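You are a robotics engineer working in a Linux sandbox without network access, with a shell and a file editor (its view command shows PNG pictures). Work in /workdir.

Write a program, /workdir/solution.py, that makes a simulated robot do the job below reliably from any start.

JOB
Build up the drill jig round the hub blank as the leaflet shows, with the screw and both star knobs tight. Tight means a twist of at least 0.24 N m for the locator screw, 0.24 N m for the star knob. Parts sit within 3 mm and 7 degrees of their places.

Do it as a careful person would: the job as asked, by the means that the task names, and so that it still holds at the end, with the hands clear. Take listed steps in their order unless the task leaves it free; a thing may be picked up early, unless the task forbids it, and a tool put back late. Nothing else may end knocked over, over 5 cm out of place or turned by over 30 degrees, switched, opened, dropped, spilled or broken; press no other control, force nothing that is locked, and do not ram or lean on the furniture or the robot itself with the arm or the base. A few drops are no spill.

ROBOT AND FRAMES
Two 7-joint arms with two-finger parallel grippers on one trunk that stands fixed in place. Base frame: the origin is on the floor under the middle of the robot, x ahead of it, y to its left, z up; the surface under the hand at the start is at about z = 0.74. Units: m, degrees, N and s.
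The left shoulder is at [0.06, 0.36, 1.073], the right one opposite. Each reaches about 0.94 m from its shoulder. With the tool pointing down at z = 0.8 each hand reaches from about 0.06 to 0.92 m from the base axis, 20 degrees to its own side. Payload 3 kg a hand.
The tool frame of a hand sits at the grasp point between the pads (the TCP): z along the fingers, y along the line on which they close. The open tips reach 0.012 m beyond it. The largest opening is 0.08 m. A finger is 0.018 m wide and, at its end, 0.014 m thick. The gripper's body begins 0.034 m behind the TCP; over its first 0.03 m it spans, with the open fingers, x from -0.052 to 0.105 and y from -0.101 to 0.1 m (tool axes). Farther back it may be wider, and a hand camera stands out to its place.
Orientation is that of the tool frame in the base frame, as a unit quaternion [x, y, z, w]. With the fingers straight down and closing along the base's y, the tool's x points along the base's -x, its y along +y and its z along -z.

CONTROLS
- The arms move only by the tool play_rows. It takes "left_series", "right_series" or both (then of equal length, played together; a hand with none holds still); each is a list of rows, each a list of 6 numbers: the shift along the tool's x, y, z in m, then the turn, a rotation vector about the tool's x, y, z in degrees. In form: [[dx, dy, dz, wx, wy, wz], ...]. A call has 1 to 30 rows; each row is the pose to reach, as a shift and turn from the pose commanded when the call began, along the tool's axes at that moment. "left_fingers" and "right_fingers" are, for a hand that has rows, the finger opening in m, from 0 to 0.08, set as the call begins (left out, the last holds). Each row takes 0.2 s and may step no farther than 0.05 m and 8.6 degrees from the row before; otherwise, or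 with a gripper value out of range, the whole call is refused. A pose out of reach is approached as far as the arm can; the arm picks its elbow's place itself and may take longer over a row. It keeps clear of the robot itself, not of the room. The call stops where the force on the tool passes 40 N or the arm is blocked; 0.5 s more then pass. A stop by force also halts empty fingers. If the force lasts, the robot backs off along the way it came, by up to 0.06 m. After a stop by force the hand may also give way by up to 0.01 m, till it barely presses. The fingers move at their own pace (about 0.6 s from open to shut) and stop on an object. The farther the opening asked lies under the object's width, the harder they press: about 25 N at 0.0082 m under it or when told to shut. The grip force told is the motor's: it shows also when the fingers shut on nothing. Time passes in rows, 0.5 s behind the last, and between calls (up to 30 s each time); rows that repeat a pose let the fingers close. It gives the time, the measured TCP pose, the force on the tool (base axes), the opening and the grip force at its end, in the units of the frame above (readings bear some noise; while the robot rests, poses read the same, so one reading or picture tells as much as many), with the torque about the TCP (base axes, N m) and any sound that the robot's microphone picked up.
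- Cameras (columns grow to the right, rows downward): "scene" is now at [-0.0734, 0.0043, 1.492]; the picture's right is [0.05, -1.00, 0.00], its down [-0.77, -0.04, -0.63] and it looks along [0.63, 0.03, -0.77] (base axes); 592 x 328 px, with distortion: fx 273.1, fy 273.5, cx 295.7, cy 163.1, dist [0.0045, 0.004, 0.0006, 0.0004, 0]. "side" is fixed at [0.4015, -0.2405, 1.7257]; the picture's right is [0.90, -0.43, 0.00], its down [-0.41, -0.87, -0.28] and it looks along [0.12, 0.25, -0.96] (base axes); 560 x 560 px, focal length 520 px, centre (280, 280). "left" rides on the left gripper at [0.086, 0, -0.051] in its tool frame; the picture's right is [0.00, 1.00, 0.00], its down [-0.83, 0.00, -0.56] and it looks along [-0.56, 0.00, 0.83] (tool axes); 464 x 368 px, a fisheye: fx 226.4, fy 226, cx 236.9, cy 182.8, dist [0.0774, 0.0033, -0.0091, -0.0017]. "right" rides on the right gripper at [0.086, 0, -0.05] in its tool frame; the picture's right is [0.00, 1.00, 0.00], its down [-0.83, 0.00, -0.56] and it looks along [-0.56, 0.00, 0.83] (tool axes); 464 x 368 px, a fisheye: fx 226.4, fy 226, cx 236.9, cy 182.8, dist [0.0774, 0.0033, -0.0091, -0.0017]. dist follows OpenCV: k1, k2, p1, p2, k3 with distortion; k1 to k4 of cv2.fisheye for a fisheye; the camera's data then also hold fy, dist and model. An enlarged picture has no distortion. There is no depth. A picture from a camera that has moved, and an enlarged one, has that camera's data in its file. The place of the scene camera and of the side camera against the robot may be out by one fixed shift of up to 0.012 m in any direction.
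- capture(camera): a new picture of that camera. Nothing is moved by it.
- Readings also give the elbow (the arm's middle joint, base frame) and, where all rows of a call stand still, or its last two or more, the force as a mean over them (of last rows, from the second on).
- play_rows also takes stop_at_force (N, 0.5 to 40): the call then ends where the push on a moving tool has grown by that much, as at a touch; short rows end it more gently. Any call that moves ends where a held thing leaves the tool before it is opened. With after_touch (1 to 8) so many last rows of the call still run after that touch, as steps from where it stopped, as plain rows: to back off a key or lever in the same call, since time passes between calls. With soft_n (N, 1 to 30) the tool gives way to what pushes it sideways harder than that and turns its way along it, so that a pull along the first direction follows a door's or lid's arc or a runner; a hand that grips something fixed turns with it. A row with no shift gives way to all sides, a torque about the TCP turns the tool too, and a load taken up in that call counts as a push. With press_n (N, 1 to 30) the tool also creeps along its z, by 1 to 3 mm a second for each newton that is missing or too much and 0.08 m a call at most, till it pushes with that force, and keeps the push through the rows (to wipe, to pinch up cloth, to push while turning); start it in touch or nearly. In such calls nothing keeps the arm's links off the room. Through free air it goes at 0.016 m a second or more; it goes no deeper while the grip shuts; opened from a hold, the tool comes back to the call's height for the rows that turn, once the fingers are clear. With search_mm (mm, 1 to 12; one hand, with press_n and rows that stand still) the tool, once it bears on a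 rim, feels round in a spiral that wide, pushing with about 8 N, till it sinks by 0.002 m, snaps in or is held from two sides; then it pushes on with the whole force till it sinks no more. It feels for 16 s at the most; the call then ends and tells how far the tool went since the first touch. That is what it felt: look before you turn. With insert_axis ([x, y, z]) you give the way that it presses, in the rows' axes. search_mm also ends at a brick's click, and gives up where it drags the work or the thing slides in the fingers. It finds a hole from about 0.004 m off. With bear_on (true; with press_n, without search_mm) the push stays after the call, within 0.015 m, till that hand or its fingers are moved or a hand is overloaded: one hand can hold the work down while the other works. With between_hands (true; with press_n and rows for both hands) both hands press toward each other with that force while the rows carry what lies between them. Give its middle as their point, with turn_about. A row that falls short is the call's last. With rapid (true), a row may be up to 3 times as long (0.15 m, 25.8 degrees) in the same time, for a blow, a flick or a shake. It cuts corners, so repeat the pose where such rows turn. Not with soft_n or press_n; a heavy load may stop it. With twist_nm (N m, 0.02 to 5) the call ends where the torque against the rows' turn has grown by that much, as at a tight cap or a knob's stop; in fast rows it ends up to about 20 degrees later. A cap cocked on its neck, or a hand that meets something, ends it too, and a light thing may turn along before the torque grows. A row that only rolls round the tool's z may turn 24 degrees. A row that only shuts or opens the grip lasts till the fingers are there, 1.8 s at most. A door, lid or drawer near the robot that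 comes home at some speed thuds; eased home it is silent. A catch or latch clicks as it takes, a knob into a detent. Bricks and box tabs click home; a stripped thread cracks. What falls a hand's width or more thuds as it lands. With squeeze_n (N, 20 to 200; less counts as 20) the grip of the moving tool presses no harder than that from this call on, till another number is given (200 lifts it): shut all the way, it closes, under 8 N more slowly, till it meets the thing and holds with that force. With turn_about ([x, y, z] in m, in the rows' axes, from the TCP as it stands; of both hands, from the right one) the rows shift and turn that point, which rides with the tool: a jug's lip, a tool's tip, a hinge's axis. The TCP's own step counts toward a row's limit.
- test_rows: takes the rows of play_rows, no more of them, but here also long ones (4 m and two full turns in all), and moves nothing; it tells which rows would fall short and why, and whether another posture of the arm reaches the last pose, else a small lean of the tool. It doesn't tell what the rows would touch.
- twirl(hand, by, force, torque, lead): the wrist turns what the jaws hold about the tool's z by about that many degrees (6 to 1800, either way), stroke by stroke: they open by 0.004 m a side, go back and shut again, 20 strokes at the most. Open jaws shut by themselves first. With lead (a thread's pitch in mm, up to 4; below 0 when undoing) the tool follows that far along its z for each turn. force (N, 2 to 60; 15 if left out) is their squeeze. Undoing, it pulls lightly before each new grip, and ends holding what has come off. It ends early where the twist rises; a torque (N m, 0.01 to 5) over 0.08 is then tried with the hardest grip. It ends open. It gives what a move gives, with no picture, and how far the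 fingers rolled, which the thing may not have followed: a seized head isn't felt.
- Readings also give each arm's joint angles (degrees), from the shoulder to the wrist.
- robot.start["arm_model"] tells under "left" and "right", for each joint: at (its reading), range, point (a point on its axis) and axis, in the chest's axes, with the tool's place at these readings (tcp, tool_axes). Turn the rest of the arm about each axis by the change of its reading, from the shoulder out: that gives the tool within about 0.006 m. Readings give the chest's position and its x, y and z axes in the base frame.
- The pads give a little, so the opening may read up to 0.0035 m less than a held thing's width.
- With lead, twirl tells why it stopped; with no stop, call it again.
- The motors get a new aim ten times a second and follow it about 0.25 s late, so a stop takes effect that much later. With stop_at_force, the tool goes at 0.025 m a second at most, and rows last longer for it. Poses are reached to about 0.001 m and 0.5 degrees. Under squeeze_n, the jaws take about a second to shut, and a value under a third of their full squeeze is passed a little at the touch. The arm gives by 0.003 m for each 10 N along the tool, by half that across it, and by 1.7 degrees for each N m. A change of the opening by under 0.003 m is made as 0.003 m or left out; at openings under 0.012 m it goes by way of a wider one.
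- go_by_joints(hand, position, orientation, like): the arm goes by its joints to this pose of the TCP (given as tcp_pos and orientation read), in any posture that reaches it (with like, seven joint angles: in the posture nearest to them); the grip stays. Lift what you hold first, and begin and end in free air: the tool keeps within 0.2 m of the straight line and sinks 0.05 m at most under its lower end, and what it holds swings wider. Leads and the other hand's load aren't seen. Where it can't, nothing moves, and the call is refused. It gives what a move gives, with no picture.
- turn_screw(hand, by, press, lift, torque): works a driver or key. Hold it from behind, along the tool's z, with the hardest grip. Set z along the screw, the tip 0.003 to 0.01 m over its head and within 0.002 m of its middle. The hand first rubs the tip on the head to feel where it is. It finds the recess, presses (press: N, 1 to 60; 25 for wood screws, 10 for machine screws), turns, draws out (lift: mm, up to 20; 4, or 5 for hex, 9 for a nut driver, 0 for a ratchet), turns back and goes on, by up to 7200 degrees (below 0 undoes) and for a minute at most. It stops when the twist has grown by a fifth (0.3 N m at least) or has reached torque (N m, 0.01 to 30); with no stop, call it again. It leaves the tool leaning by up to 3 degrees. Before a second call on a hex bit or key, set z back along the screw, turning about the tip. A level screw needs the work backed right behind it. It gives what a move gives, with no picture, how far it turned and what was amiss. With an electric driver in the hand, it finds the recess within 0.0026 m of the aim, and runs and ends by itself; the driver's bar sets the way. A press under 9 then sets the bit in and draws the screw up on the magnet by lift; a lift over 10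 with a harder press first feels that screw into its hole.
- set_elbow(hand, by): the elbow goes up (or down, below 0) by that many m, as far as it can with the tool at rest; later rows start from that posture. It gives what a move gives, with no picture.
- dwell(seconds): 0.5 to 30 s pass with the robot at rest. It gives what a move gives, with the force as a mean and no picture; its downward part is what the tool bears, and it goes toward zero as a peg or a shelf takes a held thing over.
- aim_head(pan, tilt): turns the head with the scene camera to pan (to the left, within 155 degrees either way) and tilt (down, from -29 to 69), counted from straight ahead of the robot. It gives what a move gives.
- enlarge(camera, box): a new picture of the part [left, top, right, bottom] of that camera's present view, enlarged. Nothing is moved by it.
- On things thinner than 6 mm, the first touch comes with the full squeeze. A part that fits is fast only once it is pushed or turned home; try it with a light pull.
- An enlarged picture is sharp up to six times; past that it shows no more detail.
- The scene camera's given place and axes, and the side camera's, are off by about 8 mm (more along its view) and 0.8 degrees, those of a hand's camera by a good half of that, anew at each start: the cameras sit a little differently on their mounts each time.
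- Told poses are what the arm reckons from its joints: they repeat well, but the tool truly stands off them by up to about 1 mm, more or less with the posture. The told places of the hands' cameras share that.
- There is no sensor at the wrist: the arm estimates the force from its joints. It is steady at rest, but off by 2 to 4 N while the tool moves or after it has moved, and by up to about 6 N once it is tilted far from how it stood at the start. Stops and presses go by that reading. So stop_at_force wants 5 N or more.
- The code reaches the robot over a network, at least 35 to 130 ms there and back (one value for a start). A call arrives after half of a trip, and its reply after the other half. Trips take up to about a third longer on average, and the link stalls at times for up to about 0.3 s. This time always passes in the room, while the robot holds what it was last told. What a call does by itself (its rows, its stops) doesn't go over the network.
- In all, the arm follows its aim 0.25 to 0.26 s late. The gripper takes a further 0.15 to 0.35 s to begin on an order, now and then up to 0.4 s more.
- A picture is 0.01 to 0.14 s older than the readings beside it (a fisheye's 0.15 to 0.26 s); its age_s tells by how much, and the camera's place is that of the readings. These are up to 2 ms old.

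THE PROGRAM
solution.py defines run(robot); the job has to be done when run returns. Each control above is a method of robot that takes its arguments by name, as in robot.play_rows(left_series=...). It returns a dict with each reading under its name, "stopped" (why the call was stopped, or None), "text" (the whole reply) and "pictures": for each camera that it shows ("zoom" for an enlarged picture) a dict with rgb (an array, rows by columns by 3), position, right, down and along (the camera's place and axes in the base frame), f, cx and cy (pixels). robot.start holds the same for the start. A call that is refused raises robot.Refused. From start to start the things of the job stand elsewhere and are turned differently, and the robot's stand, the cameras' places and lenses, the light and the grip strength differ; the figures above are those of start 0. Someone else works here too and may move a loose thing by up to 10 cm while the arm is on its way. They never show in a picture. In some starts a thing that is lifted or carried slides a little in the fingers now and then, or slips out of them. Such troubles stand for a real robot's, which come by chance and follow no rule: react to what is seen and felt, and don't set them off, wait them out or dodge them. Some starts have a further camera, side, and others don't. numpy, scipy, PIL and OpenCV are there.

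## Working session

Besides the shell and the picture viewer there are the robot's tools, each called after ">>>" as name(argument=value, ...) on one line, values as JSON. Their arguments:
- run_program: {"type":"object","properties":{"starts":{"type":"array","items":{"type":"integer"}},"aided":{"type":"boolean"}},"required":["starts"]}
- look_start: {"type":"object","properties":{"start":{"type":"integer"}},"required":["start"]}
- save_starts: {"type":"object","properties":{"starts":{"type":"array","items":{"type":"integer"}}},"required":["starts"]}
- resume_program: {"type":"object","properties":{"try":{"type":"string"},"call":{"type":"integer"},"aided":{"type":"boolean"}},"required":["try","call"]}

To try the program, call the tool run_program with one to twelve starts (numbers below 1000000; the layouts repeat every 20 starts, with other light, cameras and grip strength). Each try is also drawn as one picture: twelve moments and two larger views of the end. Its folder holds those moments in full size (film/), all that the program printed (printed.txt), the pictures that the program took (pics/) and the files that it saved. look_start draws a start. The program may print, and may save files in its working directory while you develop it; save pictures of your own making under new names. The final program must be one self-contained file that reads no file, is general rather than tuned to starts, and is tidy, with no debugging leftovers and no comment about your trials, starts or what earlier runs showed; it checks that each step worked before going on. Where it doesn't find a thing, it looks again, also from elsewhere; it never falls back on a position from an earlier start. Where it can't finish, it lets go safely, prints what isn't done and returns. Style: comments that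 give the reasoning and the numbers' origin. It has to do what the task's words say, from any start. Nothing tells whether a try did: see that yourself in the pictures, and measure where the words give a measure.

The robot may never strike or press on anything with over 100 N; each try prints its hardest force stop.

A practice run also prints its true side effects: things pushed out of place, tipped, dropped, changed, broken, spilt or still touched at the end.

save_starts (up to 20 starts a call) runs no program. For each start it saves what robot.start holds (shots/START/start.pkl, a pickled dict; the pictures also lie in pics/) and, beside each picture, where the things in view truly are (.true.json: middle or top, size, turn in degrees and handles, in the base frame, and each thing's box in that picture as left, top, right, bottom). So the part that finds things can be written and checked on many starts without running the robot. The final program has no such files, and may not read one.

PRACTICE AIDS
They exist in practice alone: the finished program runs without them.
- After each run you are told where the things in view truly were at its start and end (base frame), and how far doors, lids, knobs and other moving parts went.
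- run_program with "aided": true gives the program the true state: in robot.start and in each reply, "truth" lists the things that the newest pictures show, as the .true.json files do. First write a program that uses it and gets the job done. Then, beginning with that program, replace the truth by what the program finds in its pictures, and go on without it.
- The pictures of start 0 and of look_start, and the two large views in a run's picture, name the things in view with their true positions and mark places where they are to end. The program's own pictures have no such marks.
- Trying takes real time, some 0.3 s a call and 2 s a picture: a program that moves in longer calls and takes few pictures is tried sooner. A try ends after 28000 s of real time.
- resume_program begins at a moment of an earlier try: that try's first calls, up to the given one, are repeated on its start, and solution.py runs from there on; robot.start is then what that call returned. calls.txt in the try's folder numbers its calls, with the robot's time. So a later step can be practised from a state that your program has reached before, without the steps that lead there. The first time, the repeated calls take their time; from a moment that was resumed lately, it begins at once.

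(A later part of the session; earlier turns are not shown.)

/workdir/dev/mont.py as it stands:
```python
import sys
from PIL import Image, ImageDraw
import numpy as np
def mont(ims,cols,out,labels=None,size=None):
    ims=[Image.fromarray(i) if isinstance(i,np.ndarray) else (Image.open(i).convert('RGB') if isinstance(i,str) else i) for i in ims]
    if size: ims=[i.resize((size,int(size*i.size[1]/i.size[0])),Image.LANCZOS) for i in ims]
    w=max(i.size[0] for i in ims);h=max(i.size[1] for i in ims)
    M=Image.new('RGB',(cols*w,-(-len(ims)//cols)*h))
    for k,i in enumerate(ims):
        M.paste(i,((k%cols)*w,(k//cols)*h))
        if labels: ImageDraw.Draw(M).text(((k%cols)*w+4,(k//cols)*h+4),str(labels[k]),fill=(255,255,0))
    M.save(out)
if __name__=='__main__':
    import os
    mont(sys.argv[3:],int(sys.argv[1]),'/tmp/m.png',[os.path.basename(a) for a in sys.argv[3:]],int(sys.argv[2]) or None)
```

```bash
cd /workdir; cat dev/lg.sh; sh dev/lg.sh 022_start706 260 | head -120
```

```text
# short log: sh dev/lg.sh run
grep -vE "see_held|see_host|calibrat|set_elbow|seated fit|   held |find_jig fit" /workdir/runs/$1/log.txt | sed 's/np.float64//g; s/examine fit.*/EX/' | grep -v " EX$" | cut -c1-${2:-230}
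== find_jig call 0 t 0 [ -0. -12.   5. 139.   1.  53.   4.] [ 17.   8.   5. 116.  -1.  56.  22.]
== find_parts call 29 t 54.9 [  8.  25.  22. 102. -11.  54.   5.] [-16. -41. -10. 159.  -7.  62. -20.]
   surveyed 14 lost None real 123
   identified 16 of 16 [('bush plat', 0.433, 0.303, 0.758, 0), ('hub blank', 0.648, 0.217, 0.754, 0), ('hex key', 0.406, -0.097, 0.798, 0), ('rest butt', 0.459, -0.184, 0.752, 0), ('small dri', 0.69, -0.221, 0.752, 0), ('spacer sl', 0.384, 0.101, 0.761, 0), ('
== make_room call 54 t 82.5 [-15. -41. -10. 159.  -8.  62. -19.] [  4. -28.  12. 160.   7.  48.   9.]
== fit centre locator call 54 t 82.5 [-15. -41. -10. 159.  -8.  62. -19.] [  4. -28.  12. 160.   7.  48.   9.]
   take left ('centre lo', 0.446, 0.105, 0.753, 0) hand [  0.  -0.   0. -50.] tool [ 0.  0. 24.] holdtilt 180 width 24.0 handicap 0.0
   [14] close_in fit 0.68 [([0.4472, 0.1048, 0.7399], (-0.0))]
   [15] close_in fit 0.69 [([0.4468, 0.1047, 0.74], (0.0))]
   [16] close_in fit 0.62 [([0.4476, 0.1041, 0.7397], (0.0))]
   seized [-0.0469  0.     23.7781] 179.9 0.0233
   down [ 0.5973 -0.0646  0.1093] [-0.1 -0.1  0.5]
   seated True [ 0.4  0.2 -0.2]
== fit locator screw call 78 t 141.8 [ 15.  37.  13. 104. -12.  40. -25.] [-14. -42. -11. 159.  -8.  63. -19.]
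   take right ('locator s', 0.418, 0.152, 0.763, 0) hand [  0.   0.   0. 100.] tool [ 0.   0.  49.5] holdtilt 180 width 13.0 handicap 0.0
   [28] close_in fit 0.76 [([0.4185, 0.1533, 0.7414], (-0.0))]
   [29] close_in fit 0.75 [([0.4181, 0.1534, 0.7414], (-0.0))]
   [30] close_in fit 0.77 [([0.4181, 0.1526, 0.7421], (-0.0))]
   seized [-0.2681  0.     49.414 ] 179.6 0.0119
   down [ 0.4022 -0.2446 -0.1601] [-0.3  1.4  0.8]
   >> twirl 234.3 None | fingers rolled: 1060.0 / strokes: 7
   >> twirl 288.1 the twist at the wrist rose to the torque asked for | fingers rolled: 415.0 / strokes: 6 / stopped: the twist at the wrist rose to the torque asked for
   turned to [0.3022 0.0554 1.0399]
   seated True [-0.3  0.1  0.3]
== tighten locator screw call 102 t 290.7 [-17. -41.  -8. 159.  -6.  62. -21.] [ 20.  46.  20.  86. -19.  51. -47.]
   take left ('hex key', 0.406, -0.097, 0.798, 0) hand [   0.    0.    0. -104.] tool [  0.    0.  100.5] holdtilt 180 width 16.0 handicap 0.0
   [42] close_in fit 0.57 [([0.4067, -0.0997, 0.7422], (75.6))]
   [43] close_in fit 0.53 [([0.4068, -0.0976, 0.7422], (75.9))]
   [44] close_in fit 0.49 [([0.4065, -0.0999, 0.7399], (75.0))]
   seized [ -0.4334   0.     100.3698] 179.7 0.0154
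   >> turn_screw 335.7 the twist has grown | turned: 5.0 / stopped: the twist has grown
   >> play_rows 337.6 stopped in row 7 (left hand): the torque grew by the amount asked; the commanded pose is now the measured one | left joints allow a turn about the tool's z of: [160.0, -220.0] / stopped in row 7 (left hand): the torque grew by the amount 
== return_key call 124 t 340.0 [ 12.  30.  16. 105.  -7.  46. -65.] [-22. -41.  -4. 159.  -2.  62. -24.]
   down [-0.223  -0.4251  0.3345] [-0.4 -0.9 -0.1]
== fit rest button call 137 t 358.7 [ 29.  22.  24. 122. -12.  38. -44.] [-22. -41.  -4. 159.  -2.  62. -24.]
   take left ('rest butt', 0.459, -0.184, 0.752, 0) hand [   0.   -0.    0. -100.] tool [ 0.  0. 23.] holdtilt 180 width 18.0 handicap 0.0
   [65] close_in fit 0.77 [([0.4601, -0.1826, 0.7429], (0.0))]
   [66] close_in fit 0.02 [([0.4622, -0.1798, 0.7429], (0.0))]
Setback: the rest button is not where it was.
   surveyed 67 lost ('rest butt', 0.46, -0.183, 0.752, 0) real 705
   identified 1 of 1 [('rest butt', 0.524, -0.254, 0.747, 0)]
   examined guess ('rest butt', 0.524, -0.254, 0.747, 0) -> ('rest butt', 0.523, -0.251, 0.748, 55) 0.59 7s; truth []
   identified 0 of 0 []
   take right ('rest butt', 0.793, -0.183, 0.749, 0) hand [ 0. -0.  0. 60.] tool [ 0.  0. 23.] holdtilt 180 width 18.0 handicap 0.0
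   [71] close_in fit 0.72 [([0.793, -0.1816, 0.74], (0.0))]
   [72] close_in fit 0.65 [([0.7931, -0.1811, 0.74], (0.0))]
   [73] close_in fit 0.73 [([0.7922, -0.1824, 0.7419], (0.0))]
   seized [ 0.2498  0.     23.646 ] 179.9 0.0163
   down [0.4219 0.1498 0.3418] [-0.2  1.5  0.2]
   seated True [ 0.5 -0.5  0.5]
== fit rest button call 199 t 448.2 [ -3. -44. -22. 159. -17.  64. -11.] [37. 52. -4. 76.  4. 52. 32.]
   take right ('rest butt', 0.759, -0.082, 0.75, 0) hand [ 0.  0.  0. 30.] tool [ 0.  0. 23.] holdtilt 180 width 18.0 handicap 0.0
   [85] close_in fit 0.67 [([0.7592, -0.0806, 0.741], (-0.0))]
   [86] close_in fit 0.66 [([0.7595, -0.08, 0.741], (-0.0))]
   [87] close_in fit 0.69 [([0.7577, -0.0811, 0.7428], (-0.0))]
   seized [-0.3515  0.     22.6724] 179.8 0.0165
   down [-0.2285 -0.1453  1.4818] [1.1 1.2 1.1]
   seated True [-0.2  0.6  0.6]
== fit rest button call 222 t 478.2 [ -3. -44. -22. 159. -17.  64. -11.] [ 26.  49.  17.  84. -17.  49. -72.]
   take right ('rest butt', 0.523, -0.251, 0.748, 55) hand [ -0.  -0.   0. 132.] tool [-3.9  3.1 19.4] holdtilt 125 width 18.0 handicap 1.6
   [99] close_in fit 0.70 [([0.5182, -0.2466, 0.7449], (6.4))]
   [100] close_in fit 0.63 [([0.5191, -0.2476, 0.7455], (6.6))]
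   [101] close_in fit 0.84 [([0.5177, -0.2466, 0.7449], (6.7))]
   seized [-12.8992   0.      15.0891] 124.4 0.0165
   set down rest button
   examined guess ('rest butt', 0.444, -0.211, 0.75, 56) -> ('rest butt', 0.445, -0.209, 0.75, 56) 0.62 8s; truth []
   set down at ('rest butt', 0.445, -0.209, 0.75, 56)
   take right ('rest butt', 0.445, -0.209, 0.75, 56) hand [ 22.  14.   0. -61.] tool [ 0.   0.  25.9] holdtilt 150 width 18.0 handicap 3.0
   [109] close_in fit 0.62 [([0.4413, -0.2022, 0.744], (-4.7))]
   [110] close_in fit 0.56 [([0.4417, -0.2025, 0.7437], (-4.1))]
   [111] close_in fit 0.53 [([0.4419, -0.2026, 0.7441], (-4.2))]
   seized [12.7943  0.     22.5918] 149.9 0.0165
   set down rest button
   set down at ('rest butt', 0.444, -0.211, 0.75, 0)
   take left ('rest butt', 0.444, -0.211, 0.75, 0) hand [   0.    0.    0. -100.] tool [ 0.  0. 23.] holdtilt 180 width 18.0 handicap 0.0
   [115] close_in fit 0.76 [([0.4451, -0.2104, 0.7411], (120.0))]
   [116] close_in fit 0.75 [([0.4451, -0.2105, 0.7411], (120.0))]
   [117] close_in fit 0.73 [([0.4451, -0.2101, 0.7411], (120.0))]
   seized [ 0.3617  0.     23.2367] 179.8 0.0167
   down [0.5976 0.9359 0.8096] [ 0.4 -1.6  0.6]
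   seated True [0.3 0.2 0.3]
== fit hub blank call 287 t 613.4 [ 54.  40. -25. 104.  25.  41.  85.] [-45. -42.  18. 159.  14.  63. -38.]
   take left ('hub blank', 0.648, 0.217, 0.754, 0) hand [ -0.   0.   0. -60.] tool [ 0.  0. 25.] holdtilt 180 width 40.0 handicap 0.0
   [129] close_in fit 0.72 [([0.6484, 0.2171, 0.7402], (0.1))]
   [130] close_in fit 0.73 [([0.6484, 0.2171, 0.7403], (0.1))]
   [131] close_in fit 0.85 [([0.6484, 0.2174, 0.7406], (0.0))]
   seized [ 0.046   0.     25.4417] 179.5 0.0396
   down [ 0.448  -0.1661  0.6576] [ 0.4 -1.4 -0.8]
   seated True [ 0.3 -0.1  0.8]
== fit spacer sleeve call 309 t 643.6 [ 39.  35. -12. 104.  10.  41. -49.] [-45. -42.  18. 159.  14.  63. -38.]
   take right ('spacer sl', 0.384, 0.101, 0.761, 0) hand [ -0.  -0.   0. 100.] tool [ 0.  0. 39.] holdtilt 180 width 22.0 handicap 0.0
   [143] close_in fit 0.56 [([0.3835, 0.1026, 0.7403], (-0.0))]
   [144] close_in fit 0.39 [([0.3834, 0.1029, 0.7404], (-0.0))]
   [145] close_in fit 0.49 [([0.3834, 0.1021, 0.7417], (-0.0))]
   seized [ 0.435   0.     38.4875] 179.9 0.0213
   down [0.2611 0.4104 1.9424] [-0.5  3.3  0.4]
   seated True [0.5 0.4 0.5]
== fit spacer sleeve call 333 t 684.8 [-10. -42. -16. 159. -12.  63. -16.] [ 32.  54.  12.  70. -12.  57. -44.]
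   take left ('spacer sl', 0.488, 0.18, 0.761, 0) hand [  0.   0.   0. -70.] tool [ 0.  0. 39.] holdtilt 180 width 22.0 handicap 0.0
   [157] close_in fit 0.70 [([0.4882, 0.1795, 0.7397], (0.0))]
   [158] close_in fit 0.52 [([0.4885, 0.1792, 0.7397], (0.0))]
   [159] close_in fit 0.56 [([0.4884, 0.1793, 0.7405], (0.0))]
   seized [ 0.3884  0.     38.9717] 179.8 0.0213
   down [ 0.3678 -0.3811  0.4765] [ 0.6 -1.1  1.4]
   seated True [ 0.4 -0.6  0.5]
== fit bush plate call 355 t 723.1 [ 31.  40.   2.  95.  -2.  45. -46.] [-12. -42. -13. 159. -10.  63. -18.]
   take left ('bush plat', 0.433, 0.303, 0.758, 0) hand [-0.  0.  0. -6.] tool [ 0.  0. 30.] holdtilt 180 width 20.0 handicap 0.0
   [171] close_in fit 0.91 [([0.4336, 0.3033, 0.7397], (-5.6))]
   [172] close_in fit 0.90 [([0.4343, 0.3034, 0.7396], (-5.5))]
   [173] close_in fit 0.83 [([0.4346, 0.3034, 0.7392], (-5.6))]
   seized [-0.0473  0.     29.619 ] 179.7 0.0209
   down [ 0.4977  0.4411 -0.1188] [ 0.8 -0.7 -1.3]
   seated True [ 0.5 -0.  -0.9]
== fit star knob call 375 t 752.5 [ 33.  31.  -6. 105.   3.  44.  26.] [-12. -42. -13. 159. -10.  63. -18.]
   take right ('star knob', 0.443, 0.008, 0.752, 0) hand [-0.  0.  0. 12.] tool [ 0.  0. 23.] holdtilt 180 width 31.0 handicap 0.0
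   [185] close_in fit 0.42 [([0.4434, 0.0092, 0.7407], (12.5))]
   [186] close_in fit 0.45 [([0.4439, 0.0092, 0.7407], (13.5))]
   [187] close_in fit 0.64 [([0.4426, 0.0092, 0.7424], (12.7))]
   seized [-0.4793  0.     22.5547] 179.7 0.0306
   search from [0.6345 0.1308 0.8496]
```

View /workdir/runs/022_start706/film.png

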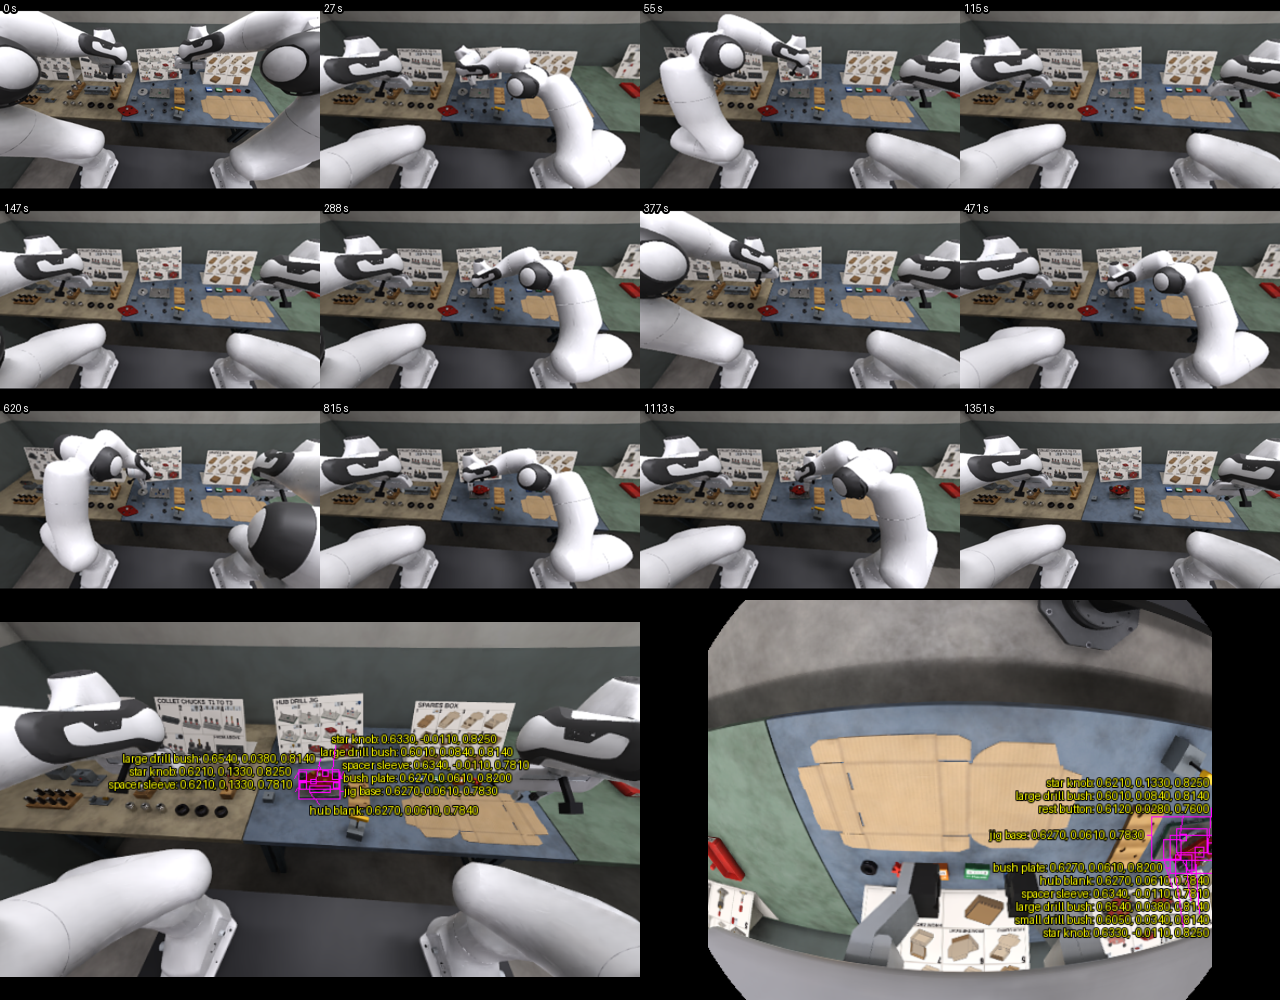

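```bash
cd /workdir && sh dev/lg.sh 022_start706 260 | tail -n +120; grep -n "see_host" runs/022_start706/log.txt | tail -22 | sed 's/np.float64//g'
```

```text
   search from [0.6345 0.1308 0.8496]
   >> play_rows 798.1 None | right joints allow a turn about the tool's z of: [180.0, -180.0] / the right tool went since the first touch: [-0.0081, 0.0004, -0.0001]
   search from [0.6266 0.1312 0.8496]
   >> play_rows 815.1 None | right joints allow a turn about the tool's z of: [180.0, -170.0] / the right tool went since the first touch: [-0.005, 0.0, -0.0002]
   down [-13.3926   0.5405   0.0532] [ 6.8 10.   0.4]
   >> twirl 884.5 None | fingers rolled: 1060.0 / strokes: 7
   >> twirl 952.2 None | fingers rolled: 910.0 / strokes: 6
   >> twirl 989.5 the twist at the wrist rose to the torque asked for | fingers rolled: 209.0 / strokes: 4 / stopped: the twist at the wrist rose to the torque asked for
   turned to [-14.0926   2.0405   0.7532]
   seated False [-0.3 -0.1  0.1]
   seated True [-0.4 -0.2  0.2]
== fit star knob call 408 t 995.9 [-10. -42. -15. 159. -11.  63. -16.] [ 32.  45.  13.  74. -10.  62.   6.]
   take right ('star knob', 0.511, 0.004, 0.752, 0) hand [-5.  9.  0. 30.] tool [ 0.   0.  24.4] holdtilt 170 width 31.0 handicap 1.0
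   [202] close_in fit 0.44 [([0.5121, 0.0058, 0.7411], (31.6))]
   [203] close_in fit 0.48 [([0.5123, 0.0063, 0.7411], (31.2))]
   [204] close_in fit 0.58 [([0.5109, 0.0053, 0.743], (31.7))]
   seized [-4.3491  0.     23.6817] 170.0 0.0306
   set down star knob
   set down at ('star knob', 0.444, 0.229, 0.753, 0)
   take right ('star knob', 0.444, 0.229, 0.753, 0) hand [ 0.  0.  0. 90.] tool [ 0.  0. 23.] holdtilt 180 width 31.0 handicap 0.0
   [208] close_in fit 0.52 [([0.4448, 0.2298, 0.7419], (149.7))]
   [209] close_in fit 0.60 [([0.4444, 0.2304, 0.742], (149.9))]
   [210] close_in fit 0.57 [([0.4444, 0.2285, 0.7433], (149.9))]
   seized [-0.2751  0.     23.0384] 179.8 0.0304
   down [-0.6414 -1.0176  0.1247] [1.7 1.8 0. ]
   >> twirl 1113.3 None | fingers rolled: 1070.0 / strokes: 7
   >> twirl 1181.3 None | fingers rolled: 900.0 / strokes: 6
   >> twirl 1218.9 the twist at the wrist rose to the torque asked for | fingers rolled: 208.0 / strokes: 4 / stopped: the twist at the wrist rose to the torque asked for
   turned to [-0.7414 -0.7176  1.4247]
   seated True [-0.4 -0.   1. ]
== fit large drill bush call 451 t 1221.5 [-10. -42. -15. 159. -11.  63. -16.] [ 12.  36.  21.  99. -16.  48. -62.]
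   take right ('large dri', 0.588, -0.224, 0.753, 0) hand [ 0. -0.  0. 60.] tool [ 0.   0.  25.5] holdtilt 180 width 22.0 handicap 0.0
   [222] close_in fit 0.71 [([0.5877, -0.2233, 0.7423], (0.0))]
   [223] close_in fit 0.64 [([0.5876, -0.223, 0.7422], (0.0))]
   [224] close_in fit 0.54 [([0.587, -0.2235, 0.7417], (0.0))]
   seized [ 0.0344  0.     25.548 ] 179.7 0.0209
   down [-0.1192  0.3091  1.5155] [0.1 1.2 1.3]
   seated True [-0.4  0.4  0.4]
== fit large drill bush call 474 t 1251.6 [-10. -42. -15. 159. -11.  63. -16.] [ 19.  42.  25.  90. -22.  52. -64.]
   take left ('large dri', 0.747, 0.13, 0.75, 0) hand [  0.   0.   0. -20.] tool [ 0.   0.  25.5] holdtilt 180 width 22.0 handicap 0.0
   [236] close_in fit 0.70 [([0.7485, 0.1299, 0.739], (-0.0))]
   [237] close_in fit 0.69 [([0.7488, 0.1296, 0.739], (-0.0))]
   [238] close_in fit 0.70 [([0.748, 0.1296, 0.7401], (0.0))]
   seized [-0.0587  0.     26.1998] 179.8 0.0209
   down [ 0.4345 -0.1547  1.5283] [ 0.5 -0.1  1.6]
   seated True [ 0.5 -0.9  0.7]
== fit small drill bush call 496 t 1283.7 [ 16.  36.  14.  98. -12.  47. -30.] [-26. -41.   1. 159.   1.  62. -26.]
   take right ('small dri', 0.69, -0.221, 0.752, 0) hand [ 0.  0.  0. 60.] tool [ 0.   0.  25.5] holdtilt 180 width 18.0 handicap 0.0
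   [250] close_in fit 0.79 [([0.6891, -0.2207, 0.7414], (0.0))]
   [251] close_in fit 0.77 [([0.6894, -0.2205, 0.7414], (0.0))]
   [252] close_in fit 0.72 [([0.6891, -0.2212, 0.7419], (0.0))]
   seized [-0.1258  0.     25.8121] 179.9 0.0165
   down [0.2299 0.2387 1.599 ] [0.2 1.8 0.4]
   seated True [0.3 0.9 0.8]
== fit small drill bush call 518 t 1315.2 [-18. -41.  -8. 159.  -6.  62. -21.] [ 23.  49.  20.  77. -18.  57. -39.]
   take left ('small dri', 0.471, -0.053, 0.75, 0) hand [   0.    0.    0. -120.] tool [ 0.   0.  25.5] holdtilt 180 width 18.0 handicap 0.0
   [264] close_in fit 0.78 [([0.471, -0.0549, 0.7389], (0.0))]
   [265] close_in fit 0.74 [([0.4707, -0.0552, 0.7389], (0.0))]
   [266] close_in fit 0.74 [([0.4711, -0.054, 0.74], (0.0))]
   seized [-0.1792  0.     25.9552] 180.0 0.0167
   down [ 0.3701 -0.4298  1.1472] [-0.5 -1.7  1.4]
   seated True [ 0.3 -0.7  0.6]
== leave call 539 t 1346.0 [ 24.  30.   7. 108.  -6.  42. -60.] [-20. -41.  -6. 158.  -4.  62. -22.]
== leave call 540 t 1350.5 [-13. -41. -12. 158.  -9.  62. -19.] [-20. -41.  -6. 158.  -4.  62. -22.]
The jig is built.
279:   [177] see_host fit 0.81 [([0.6341, 0.0592, 0.7402], (0.1))]
284:   [181] see_host fit 0.86 [([0.6339, 0.0593, 0.7401], (0.1))]
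286:   [182] see_host fit 0.70 [([0.634, 0.0593, 0.7401], (0.1))]
301:   [191] see_host fit 0.90 [([0.6341, 0.0591, 0.8031], (0.2))]
306:   [195] see_host fit 0.89 [([0.6341, 0.0591, 0.8032], (0.3))]
316:   [196] see_host fit 0.09 [([0.6309, 0.0579, 0.8029], (4.7))]
320:   [199] see_host fit 0.66 [([0.626, 0.0608, 0.8039], (4.6))]
345:   [214] see_host fit 0.86 [([0.6264, 0.0618, 0.8018], (5.2))]
350:   [218] see_host fit 0.80 [([0.6264, 0.0617, 0.802], (5.1))]
356:   [219] see_host fit 0.78 [([0.626, 0.0612, 0.8021], (5.1))]
370:   [228] see_host fit 0.90 [([0.6265, 0.0604, 0.8028], (5.2))]
375:   [232] see_host fit 0.84 [([0.6265, 0.0603, 0.8029], (5.2))]
377:   [233] see_host fit 0.83 [([0.6269, 0.0603, 0.8032], (5.2))]
391:   [242] see_host fit 0.85 [([0.6268, 0.06, 0.8016], (4.9))]
396:   [246] see_host fit 0.83 [([0.6269, 0.06, 0.8018], (5.0))]
398:   [247] see_host fit 0.78 [([0.6267, 0.0605, 0.8024], (5.1))]
412:   [256] see_host fit 0.90 [([0.6265, 0.0607, 0.8026], (5.2))]
417:   [260] see_host fit 0.87 [([0.6265, 0.0607, 0.8025], (5.2))]
419:   [261] see_host fit 0.85 [([0.6263, 0.0613, 0.8025], (5.3))]
433:   [270] see_host fit 0.83 [([0.627, 0.06, 0.802], (4.8))]
438:   [274] see_host fit 0.82 [([0.627, 0.06, 0.8019], (5.0))]
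440:   [275] see_host fit 0.80 [([0.6271, 0.0601, 0.8018], (5.1))]
```

```bash
cd /workdir && sh dev/lg.sh 022_start709 300 | grep -vE "close_in|seized|take " | head -60; echo; sh dev/lg.sh 022_start703 300 | grep -vE "close_in|seized|take " | head -90
```

```text
== find_jig call 0 t 0 [ 17.  -8.   5. 132.   1.  56.  22.] [  1. -30.   5. 148.   3.  61.   4.]
== find_parts call 29 t 53.5 [ 14.  16.  23. 117.  -8.  49.  12.] [-25. -40.  -1. 159.  -0.  62. -26.]
   surveyed 14 lost None real 124
   identified 15 of 16 [('bush plat', 0.347, 0.18, 0.758, 0), ('hub blank', 0.61, 0.212, 0.754, 0), ('hex key', 0.36, -0.152, 0.797, 0), ('small dri', 0.449, 0.15, 0.751, 0), ('large dri', 0.654, -0.145, 0.75, 0), ('large dri', 0.523, -0.269, 0.749, 0), ('star knob', 0.364, -0.275, 0.752, 0), ('rest
   surveyed 14 lost None real 268
   identified 0 of 1 []
   surveyed 14 lost None real 311
   identified 0 of 1 []
== make_room call 105 t 175.9 [ -7. -42. -18. 159. -13.  63. -14.] [  2. -40.   1. 169.   0.  51.   2.]
== fit centre locator call 105 t 175.9 [ -7. -42. -18. 159. -13.  63. -14.] [  2. -40.   1. 169.   0.  51.   2.]
Setback: no centre locator has been seen.
   surveyed 14 lost ('centre lo', 0.535, 0.011, 0.754, 0) real 361
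   gone ('spacer sl', 0.286, -0.117, 0.758, 0)
   identified 1 of 1 [('centre lo', 0.292, -0.123, 0.752, 0)]
   examined guess ('centre lo', 0.292, -0.123, 0.752, 0) -> ('centre lo', 0.291, -0.124, 0.754, 0) 0.65 10s; truth []
   identified 1 of 1 [('spacer sl', 0.683, -0.218, 0.76, 0)]
   down [ 0.1486 -0.4154  0.3159] [-1.4  2.3  2.5]
   seated True [ 0.2 -0.3 -0.2]
== fit locator screw call 164 t 277.1 [ 20.  30.  16. 118. -15.  34. -14.] [-10. -42. -15. 159. -12.  63. -16.]
   down [-0.0622 -0.1759  0.1522] [-1.8  2.   1.7]
   >> twirl 365.1 None | fingers rolled: 1080.0 / strokes: 7
   >> twirl 409.4 the twist at the wrist rose to the torque asked for | fingers rolled: 364.0 / strokes: 5 / stopped: the twist at the wrist rose to the torque asked for
   turned to [0.2378 0.0241 1.2522]
   seated True [-0.3 -0.2  0.3]
== tighten locator screw call 187 t 412.1 [ 12.  29.  24. 118. -20.  38. -50.] [-10. -42. -15. 159. -12.  63. -16.]
   >> turn_screw 459.2 the twist has grown | turned: 5.0 / stopped: the twist has grown
   >> play_rows 460.7 stopped in row 4 (right hand): the torque grew by the amount asked; the commanded pose is now the measured one | right joints allow a turn about the tool's z of: [180.0, -220.0] / stopped in row 4 (right hand): the torque grew by the amount asked; the commanded pose is now the 
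== return_key call 209 t 463.5 [-28. -40.   2. 159.   2.  62. -28.] [ 35.  20.   2. 120.   4.  35. -29.]
   down [ 0.3217  0.6474 -2.1585] [1.6 0.6 1.8]
== fit rest button call 220 t 480.9 [-28. -40.   2. 159.   2.  62. -28.] [ 32. -10.   3. 163.   4.  25. -46.]
   down [ 0.1898 -0.2361  0.465 ] [ 0.5  0.  -1.6]
   seated True [ 0.1 -0.2  0.3]
== fit rest button call 243 t 512.3 [-28. -40.   2. 159.   2.  62. -28.] [ 50.  36. -15. 108.  14.  38.  27.]
   down [0.1504 0.334  0.6801] [ 0.  -0.8  1.5]
   seated True [0.  0.5 0.5]
== fit rest button call 264 t 540.9 [-28. -40.   2. 159.   2.  62. -28.] [ 34.  32.   8. 114.  -7.  35. -74.]
   down [0.2748 0.2233 1.2698] [ 1.3  0.5 -0.8]
   seated True [0.3 0.4 0.4]
== fit hub blank call 284 t 568.0 [-28. -40.   2. 159.   2.  62. -28.] [ 35.  27.   2. 123.  -2.  30. -31.]
   down [ 0.0171 -0.5992  0.5682] [-0.7  1.1  1.4]
   seated True [-0.1 -0.4  0.8]
== fit spacer sleeve call 308 t 604.3 [ 14.  29.  22. 118. -18.  36. -31.] [ -5. -43. -20. 158. -15.  63. -13.]
   down [ 0.0718 -0.0733  1.1217] [ 2.  -0.5  2.1]
   seated True [0.6 0.4 0.2]
== fit spacer sleeve call 331 t 646.5 [-25. -40.  -1. 159.  -0.  62. -26.] [ 41.  35.   2. 104.  -2.  41. -45.]
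   down [0.186  0.4116 1.3272] [ 1.1 -0.2  0.5]
   seated True [ 0.  -0.2  0.3]
== fit bush plate call 353 t 682.8 [-25. -40.  -1. 159.  -0.  62. -26.] [ 35.  23.  -2. 125.   2.  32. -48.]
   search from [0.5356 0.0094 0.8405]
   >> play_rows 719.5 stopped in row 2 (right hand): it sank and bears again, or is held from two sides; the commanded pose is now the measured one | right joints allow a turn about the tool's z of: [110.0, -280.0] / the right tool went since the first touch: [-0.0002, 0.0013, -0.0081] / stopped in 
   down [-0.2611  0.0556 -0.401 ] [ 0.3 -1.4 -1.9]
   seated True [ 0.1  0.1 -0.9]
== fit star knob call 377 t 722.1 [-25. -40.  -1. 159.  -0.  62. -26.] [ 61.  27. -24. 115.  16.  42.  28.]
   down [-0.0299  0.4017 -0.8403] [ 0.6  0.  -0.3]
   >> twirl 813.7 None | fingers rolled: 1080.0 / strokes: 7
   >> twirl 878.7 None | fingers rolled: 890.0 / strokes: 6
   >> twirl 915.6 the twist at the wrist rose to the torque asked for | fingers rolled: 209.0 / strokes: 4 / stopped: the twist at the wrist rose to the torque asked for
   turned to [-0.3299 -0.4983 -0.6403]
   seated True [-0.1  0.4  0.7]
== fit star knob call 403 t 918.4 [-25. -40.  -1. 159.  -0.  62. -26.] [ 20.  34.  26. 104. -20.  47. -61.]

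== find_jig call 0 t 0 [ 14. -15.   8. 137.   2.  57.  20.] [  6.  -4.   5. 126.   0.  58.  11.]
== find_parts call 29 t 53.6 [ 11.  25.  18. 103.  -9.  54.   3.] [-21. -41.  -4. 159.  -3.  62. -23.]
   surveyed 16 lost None real 123
   identified 16 of 16 [('bush plat', 0.438, 0.219, 0.758, 0), ('hub blank', 0.725, 0.214, 0.752, 0), ('hex key', 0.455, -0.134, 0.797, 0), ('small dri', 0.429, 0.061, 0.749, 0), ('spacer sl', 0.402, -0.029, 0.759, 0), ('large dri', 0.684, -0.211, 0.749, 0), ('star knob', 0.524, 0.029, 0.751, 0), ('
== make_room call 54 t 81.2 [-10. -42. -15. 159. -11.  63. -16.] [ -2. -28.  17. 160.  11.  48.   7.]
   set down small drill bush
   set down at ('small dri', 0.405, -0.269, 0.749, 0)
== fit centre locator call 69 t 136.0 [-10. -42. -15. 159. -11.  63. -16.] [-23.   8.  32. 162. -21.  12. -21.]
   down [ 0.2023 -0.4803 -0.1108] [0.7 1.5 1.8]
   seated True [-0.2 -0.5 -0.1]
== fit locator screw call 93 t 167.6 [ 17.  37.  11. 104. -11.  40. -26.] [-42. -42.  16. 159.  12.  63. -36.]
   down [-0.2718  0.0315  0.2397] [-1.3  1.5  1.4]
   >> twirl 255.3 None | fingers rolled: 1080.0 / strokes: 7
   >> twirl 328.1 None | fingers rolled: 900.0 / strokes: 6
   >> twirl 390.1 the grip shut on nothing | fingers rolled: 278.0 / strokes: 5 / stopped: the grip shut on nothing
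   >> twirl 439.6 the twist at the wrist rose to the torque asked for | fingers rolled: 364.0 / strokes: 7 / stopped: the twist at the wrist rose to the torque asked for
   turned to [-1.2718  0.8315  2.8397]
   seated True [-0.1 -0.2  0.3]
== tighten locator screw call 122 t 442.3 [ -3.  40.  34. 103. -31.  47. -51.] [-42. -42.  16. 159.  12.  63. -36.]
   >> turn_screw 485.4 the twist has grown | turned: 19.0 / stopped: the twist has grown
   >> play_rows 487.2 stopped in row 7 (left hand): the torque grew by the amount asked; the commanded pose is now the measured one | left joints allow a turn about the tool's z of: [150.0, -240.0] / stopped in row 7 (left hand): the torque grew by the amount asked; the commanded pose is now the mea
== return_key call 145 t 489.9 [-10.  36.  41. 106. -28.  48. -72.] [-42. -42.  16. 159.  12.  63. -36.]
   down [ 0.2171  0.2377 -0.2905] [-1.5  0.8  1.4]
== fit rest button call 158 t 509.1 [ 16.  35.  39. 108. -28.  46. -22.] [-42. -42.  16. 159.  12.  63. -36.]
   down [0.2947 0.167  0.2073] [-1.4 -2.3  5.9]
   seated True [0.3 0.1 0.4]
== fit rest button call 181 t 544.0 [-34. -41.   8. 159.   6.  62. -31.] [31. 53.  5. 76. -5. 52. 36.]
   down [-0.4047  0.8804  0.7614] [ 1.3 -1.4  0.6]
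   seated True [-0.5  0.5  0.6]
== fit rest button call 203 t 572.8 [-34. -41.   8. 159.   6.  62. -31.] [ 21.  51.  24.  84. -24.  50. -68.]
   down [0.3972 0.2104 0.3818] [ 0.5 -1.   0.6]
   seated True [0.4 0.3 0.3]
== fit hub blank call 226 t 603.7 [-34. -41.   8. 159.   6.  62. -31.] [ 20.  44.  18.  95. -17.  44. -26.]
   down [ 0.5994 -0.1735  0.6828] [-1.2  1.5  1.5]
   seated True [0.3 0.  0.8]
== fit spacer sleeve call 247 t 633.9 [  3.  38.  26. 104. -24.  43. -28.] [-19. -42.  -6. 160.  -5.  62. -22.]
   down [ 0.0936 -0.0518  1.4631] [ 0.5 -2.7 -1.3]
   seated True [0.4 0.3 0.4]
== fit spacer sleeve call 270 t 673.9 [-33. -41.   7. 159.   5.  62. -31.] [ 32.  54.  14.  70. -13.  57. -44.]
Setback: the spacer sleeve is not where it was.
   surveyed 145 lost ('spacer sl', 0.599, 0.194, 0.759, 0) real 1279
   identified 1 of 1 [('spacer sl', 0.656, 0.194, 0.76, 0)]
   examined guess ('spacer sl', 0.656, 0.194, 0.76, 0) -> ('spacer sl', 0.657, 0.195, 0.761, 0) 0.68 7s; truth []
   identified 0 of 0 []
   down [ 0.7087 -0.1071  0.25  ] [-1.4  0.9  1. ]
   seated True [ 0.5 -0.1  0.4]
== fit bush plate call 334 t 778.4 [  7.  44.  30.  94. -28.  49. -32.] [-10. -42. -15. 159. -11.  63. -16.]
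   down [ 0.0096 -0.112   0.2066] [-1.6  0.5 -1.2]
   seated True [-0.1 -0.5 -0.1]
== fit star knob call 354 t 807.8 [  2.  34.  28. 104. -21.  46.  41.] [-10. -42. -15. 159. -11.  63. -16.]
   down [-0.3817  0.4658 -0.0926] [ 0.6 -0.3  0.3]
   >> twirl 901.7 None | fingers rolled: 1060.0 / strokes: 7
   >> twirl 966.8 None | fingers rolled: 900.0 / strokes: 6
   >> twirl 1003.8 the twist at the wrist rose to the torque asked for | fingers rolled: 216.0 / strokes: 4 / stopped: the twist at the wrist rose to the torque asked for
   turned to [-0.1817 -1.1342 -0.1926]
   seated True [-0.6  0.6  1.2]
== fit star knob call 380 t 1006.4 [-26. -41.   0. 159.   0.  62. -26.] [ 27.  52.  21.  70. -18.  61. -57.]
   down [-0.22    0.1703 -0.5983] [-2.7  1.4  3. ]
   >> twirl 1100.8 None | fingers rolled: 1070.0 / strokes: 7
   >> twirl 1167.0 None | fingers rolled: 900.0 / strokes: 6
   >> twirl 1203.7 the twist at the wrist rose to the torque asked for | fingers rolled: 208.0 / strokes: 4 / stopped: the twist at the wrist rose to the torque asked for
   turned to [-0.52   -0.8297 -1.3983]
   seated True [-0.3  0.   0.8]
== fit large drill bush call 408 t 1206.3 [ 24.  37.  11.  94.  -9.  50. -14.] [-20. -40.  -6. 159.  -4.  62. -22.]
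   search from [0.6091 0.0859 0.828 ]
   >> play_rows 1239.0 stopped in row 2 (right hand): it sank and bears again, or is held from two sides; the commanded pose is now the measured one | right joints allow a turn about the tool's z of: [210.0, -160.0] / the right tool went since the first touch: [-0.0007, -0.0007, 0.0001] / stopped in
   search from [0.6084 0.0851 0.828 ]
   >> play_rows 1243.5 stopped in row 2 (right hand): it sank and bears again, or is held from two sides; the commanded pose is now the measured one | right joints allow a turn about the tool's z of: [210.0, -160.0] / the right tool went since the first touch: [0.0006, 0.0006, -0.0001] / stopped in 
   down [-0.0903  0.0687  1.9169] [ 1.7 -1.8 -1.4]
   seated True [-0.1  0.7  0.4]
== fit large drill bush call 431 t 1246.0 [-12. -41. -14. 159. -10.  62. -18.] [ 20.  44.  24.  88. -20.  53. -60.]
   search from [0.6582 0.0376 0.8276]
   >> play_rows 1278.3 stopped in row 2 (right hand): it sank and bears again, or is held from two sides; the commanded pose is now the measured one | right joints allow a turn about the tool's z of: [220.0, -160.0] / the right tool went since the first touch: [-0.0008, -0.0013, 0.0001] / stopped in
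   search from [0.6577 0.0363 0.8278]
   >> play_rows 1286.7 stopped in row 2 (right hand): it sank and bears again, or is held from two sides; the commanded pose is now the measured one | right joints allow a turn about the tool's z of: [220.0, -160.0] / the right tool went since the first touch: [-0.0001, 0.001, -0.0001] / stopped in 
   down [-0.5034  0.0789  2.0105] [ 0.1 -0.5 -0.1]
   seated True [-0.2  0.9  0.7]
== fit small drill bush call 456 t 1289.0 [-12. -41. -14. 159. -10.  62. -18.] [ 16.  46.  23.  84. -20.  55. -67.]
   down [-0.0383  0.6038  1.5024] [ 0.8 -0.7 -0.5]
   seated True [0.2 0.7 0.6]
== fit small drill bush call 478 t 1319.4 [-12. -41. -14. 159. -10.  62. -18.] [ 21.  51.  22.  74. -20.  58. -34.]
   down [0.3067 0.2786 1.5111] [ 0.6 -0.2 -0.5]
   seated True [0.4 0.5 0.6]
== leave call 501 t 1347.6 [-12. -41. -14. 159. -10.  62. -18.] [ 17.  38.  22.  96. -18.  49. -34.]
== leave call 501 t 1347.6 [-12. -41. -14. 159. -10.  62. -18.] [ 17.  38.  22.  96. -18.  49. -34.]
The jig is built.
```

```bash
cd /workdir && sed -n 120,200p dev/core.py; for d in runs/01[2-9]_* runs/02*; do [ -f $d/log.txt ] && awk -v d=$d '/^== /{s=$0} s~/fit star knob|fit locator screw/ && /search from|went since|   down |turned to/ {print d, substr(s,8,12), $0}' $d/log.txt | sed 's/right joints allow.*\] \/ the/ /; s/left joints allow.*\] \/ the/ /' | cut -c1-230; done | grep -B0 -A2 "search from" | head -120
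```

```text
        setattr(cls,name,f)
    r0=Arm.read
    def rd(a,rep):
        a.force=np.array(rep[a.side+'_force']); a.joints=np.array(rep[a.side+'_joint angles']).round(); return r0(a,rep)
    Arm.read=rd
    def at(job,action,*a):
        n=sum(v[0] for v in robot.T.values()); print('==',action.__name__,*[x.shape.name for x in a if hasattr(x,'shape')],'call',n,'t',robot.t,*[x.joints for x in job.arms])
        os.makedirs('state',exist_ok=True); Pk(open(f'state/{n:03d}.pkl','wb')).dump(job)
    trace(Job,'attempt',at)
    trace(Job,'survey',None,lambda r,j:(pickle.dump([pack(v,'survey') for v in r],open(f'survey{len(NOTES):03d}.pkl','wb')),Pk(open(f'survey{len(NOTES):03d}.job','wb')).dump(j),print('   surveyed',len(NOTES),'lost',j.lost and brief(j.lost),'real',round(time.time()-t0))))
    trace(Job,'close_in',lambda j,arm,part,grip,**k:print(f'   take {arm.side} {brief(part)} hand {arm.coordinates(part.pose@grip.tool)[3:].round()} tool {(grip.tool.pos/MM).round(1)} holdtilt {grip.tool.tilt:.0f} width {grip.width/MM:.1f} handicap {grip.handicap:.1f}'))
    trace(Job,'set_down',lambda j,arm:print('   set down',arm.held.shape.name),lambda r,j,arm:print('   set down at',brief(j.loose[-1])))
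    trace(Job,'hand_over',lambda j,arm:print('   hand over',arm.held.shape.name),lambda r,j,arm:print('   handed over',[a.joints for a in j.arms]))
    trace(Job,'calibrate',None,lambda r,j,arm:print('   calibrated',arm.side,r))
    trace(Job,'lower',None,lambda r,j,arm,goal,e:print('   down',(arm.pose.pos-goal.pos)/MM,arm.force))
    trace(Job,'screw_down',None,lambda r,j,arm,s,goal:print('   turned to',(arm.pose.pos-goal.pos)/MM))
    trace(Job,'seated',None,lambda r,j,arm,s,reach:print('   seated',r,((Pose(NOTES[-2]['things'][0][1]).pos-s.pose.pos)/MM).round(1)))
    trace(Arm,'search',lambda a:print('   search from',a.pose.pos))
    trace(Arm,'seize',None,lambda r,a,p,w:print('   seized',a.held.pose.pos/MM,round(a.held.pose.tilt,1),a.opening))
    trace(Arm,'see_held',None,lambda r,a:print('   held',a.held.pose.pos/MM,round(a.held.pose.tilt,1),a.opening))
    try: body(robot)
    except Exception: traceback.print_exc(file=sys.stdout)
    print('real',time.time()-t0,robot.T)
    sys.stdout=out
    print(''.join(l for l in open('log.txt') if l.startswith(('Setback','Traceback','Not done','The jig')))[:1200])
runs/022_start706 star knob ca    search from [0.6345 0.1308 0.8496]
runs/022_start706 star knob ca    >> play_rows 798.1 None |   right tool went since the first touch: [-0.0081, 0.0004, -0.0001]
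runs/022_start706 star knob ca    search from [0.6266 0.1312 0.8496]
runs/022_start706 star knob ca    >> play_rows 815.1 None |   right tool went since the first touch: [-0.005, 0.0, -0.0002]
runs/022_start706 star knob ca    down [-13.3926   0.5405   0.0532] [ 6.8 10.   0.4]
```

```bash
cd /workdir && sed -n 93,125p runs/022_start703/calls.txt | cut -c1-420; grep -n -A25 "== fit locator screw" runs/022_start703/log.txt | sed 's/np.float64//g' | cut -c1-220
```

```text
93 167.6 s enlarge
94 172.2 s play_rows
95 172.2 s enlarge
96 174.8 s play_rows
97 174.9 s enlarge
98 176.9 s play_rows
99 177.0 s enlarge
100 178.4 s play_rows
101 179.5 s play_rows
102 182.5 s play_rows
103 182.6 s enlarge
104 182.7 s enlarge
105 183.7 s play_rows
106 183.8 s enlarge
107 183.9 s enlarge
108 185.9 s play_rows
109 186.8 s play_rows
110 187.8 s play_rows
111 188.7 s play_rows
112 193.8 s play_rows
113 255.3 s twirl
114 256.5 s play_rows
115 328.1 s twirl
116 328.9 s play_rows
117 390.1 s twirl
118 391.0 s play_rows
119 439.6 s twirl
120 441.0 s play_rows
121 442.3 s play_rows
122 442.4 s enlarge
123 446.6 s play_rows
124 446.7 s enlarge
125 449.5 s play_rows
56:== fit locator screw call 93 t 167.6 [ 17.  37.  11. 104. -11.  40. -26.] [-42. -42.  16. 159.  12.  63. -36.]
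57-   take left ('locator s', 0.769, 0.031, 0.763, 0) hand [  0.   0.   0. -20.] tool [ 0.   0.  49.5] holdtilt 180 width 13.0 handicap 0.0
58-   [36] close_in fit 0.77 [([0.7694, 0.0322, 0.7418], (-0.0))]
59-   [37] close_in fit 0.71 [([0.7686, 0.0326, 0.7418], (-0.0))]
60-   [38] close_in fit 0.74 [([0.7711, 0.0317, 0.7394], (-0.0))]
61-   seized [ 0.3246  0.     49.2165] 179.8 0.0122
62-   [39] see_held fit 0.64 [([0.6343, 0.0614, 0.8135], (-50.2))]
63-   [40] see_held fit 0.67 [([0.6344, 0.0611, 0.813], (-50.2))]
64-   [41] see_held fit 0.72 [([0.6343, 0.061, 0.8131], (-50.3))]
65-   held [ 0.6189 -0.4877 49.7053] 179.8 0.0122
66-   [42] see_host fit 0.78 [([0.6345, 0.0604, 0.7549], (-0.3))]
67-   [43] see_held fit 0.66 [([0.6342, 0.0601, 0.7957], (-50.4))]
68-   [44] see_held fit 0.66 [([0.6342, 0.0601, 0.7957], (-50.4))]
69-   [45] see_held fit 0.70 [([0.6341, 0.0598, 0.7957], (-50.4))]
70-   held [ 0.3647 -0.5222 49.6861] 179.8 0.0122
71-   [46] see_host fit 0.79 [([0.6345, 0.0606, 0.7553], (-0.3))]
72-   down [-0.2718  0.0315  0.2397] [-1.3  1.5  1.4]
73-   >> twirl 255.3 None | fingers rolled: 1080.0 / strokes: 7
74-   >> twirl 328.1 None | fingers rolled: 900.0 / strokes: 6
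75-   >> twirl 390.1 the grip shut on nothing | fingers rolled: 278.0 / strokes: 5 / stopped: the grip shut on nothing
76-   >> twirl 439.6 the twist at the wrist rose to the torque asked for | fingers rolled: 364.0 / strokes: 7 / stopped: the twist at the wrist rose to the torque asked for
77-   turned to [-1.2718  0.8315  2.8397]
78-   [47] see_host fit 0.77 [([0.6336, 0.0613, 0.7551], (-0.3))]
79-   [48] seated fit 0.82 [([0.6335, 0.0611, 0.7471], (-0.3))]
80-   [49] seated fit 0.82 [([0.6335, 0.0614, 0.7475], (-0.3))]
81-   seated True [-0.1 -0.2  0.3]
```

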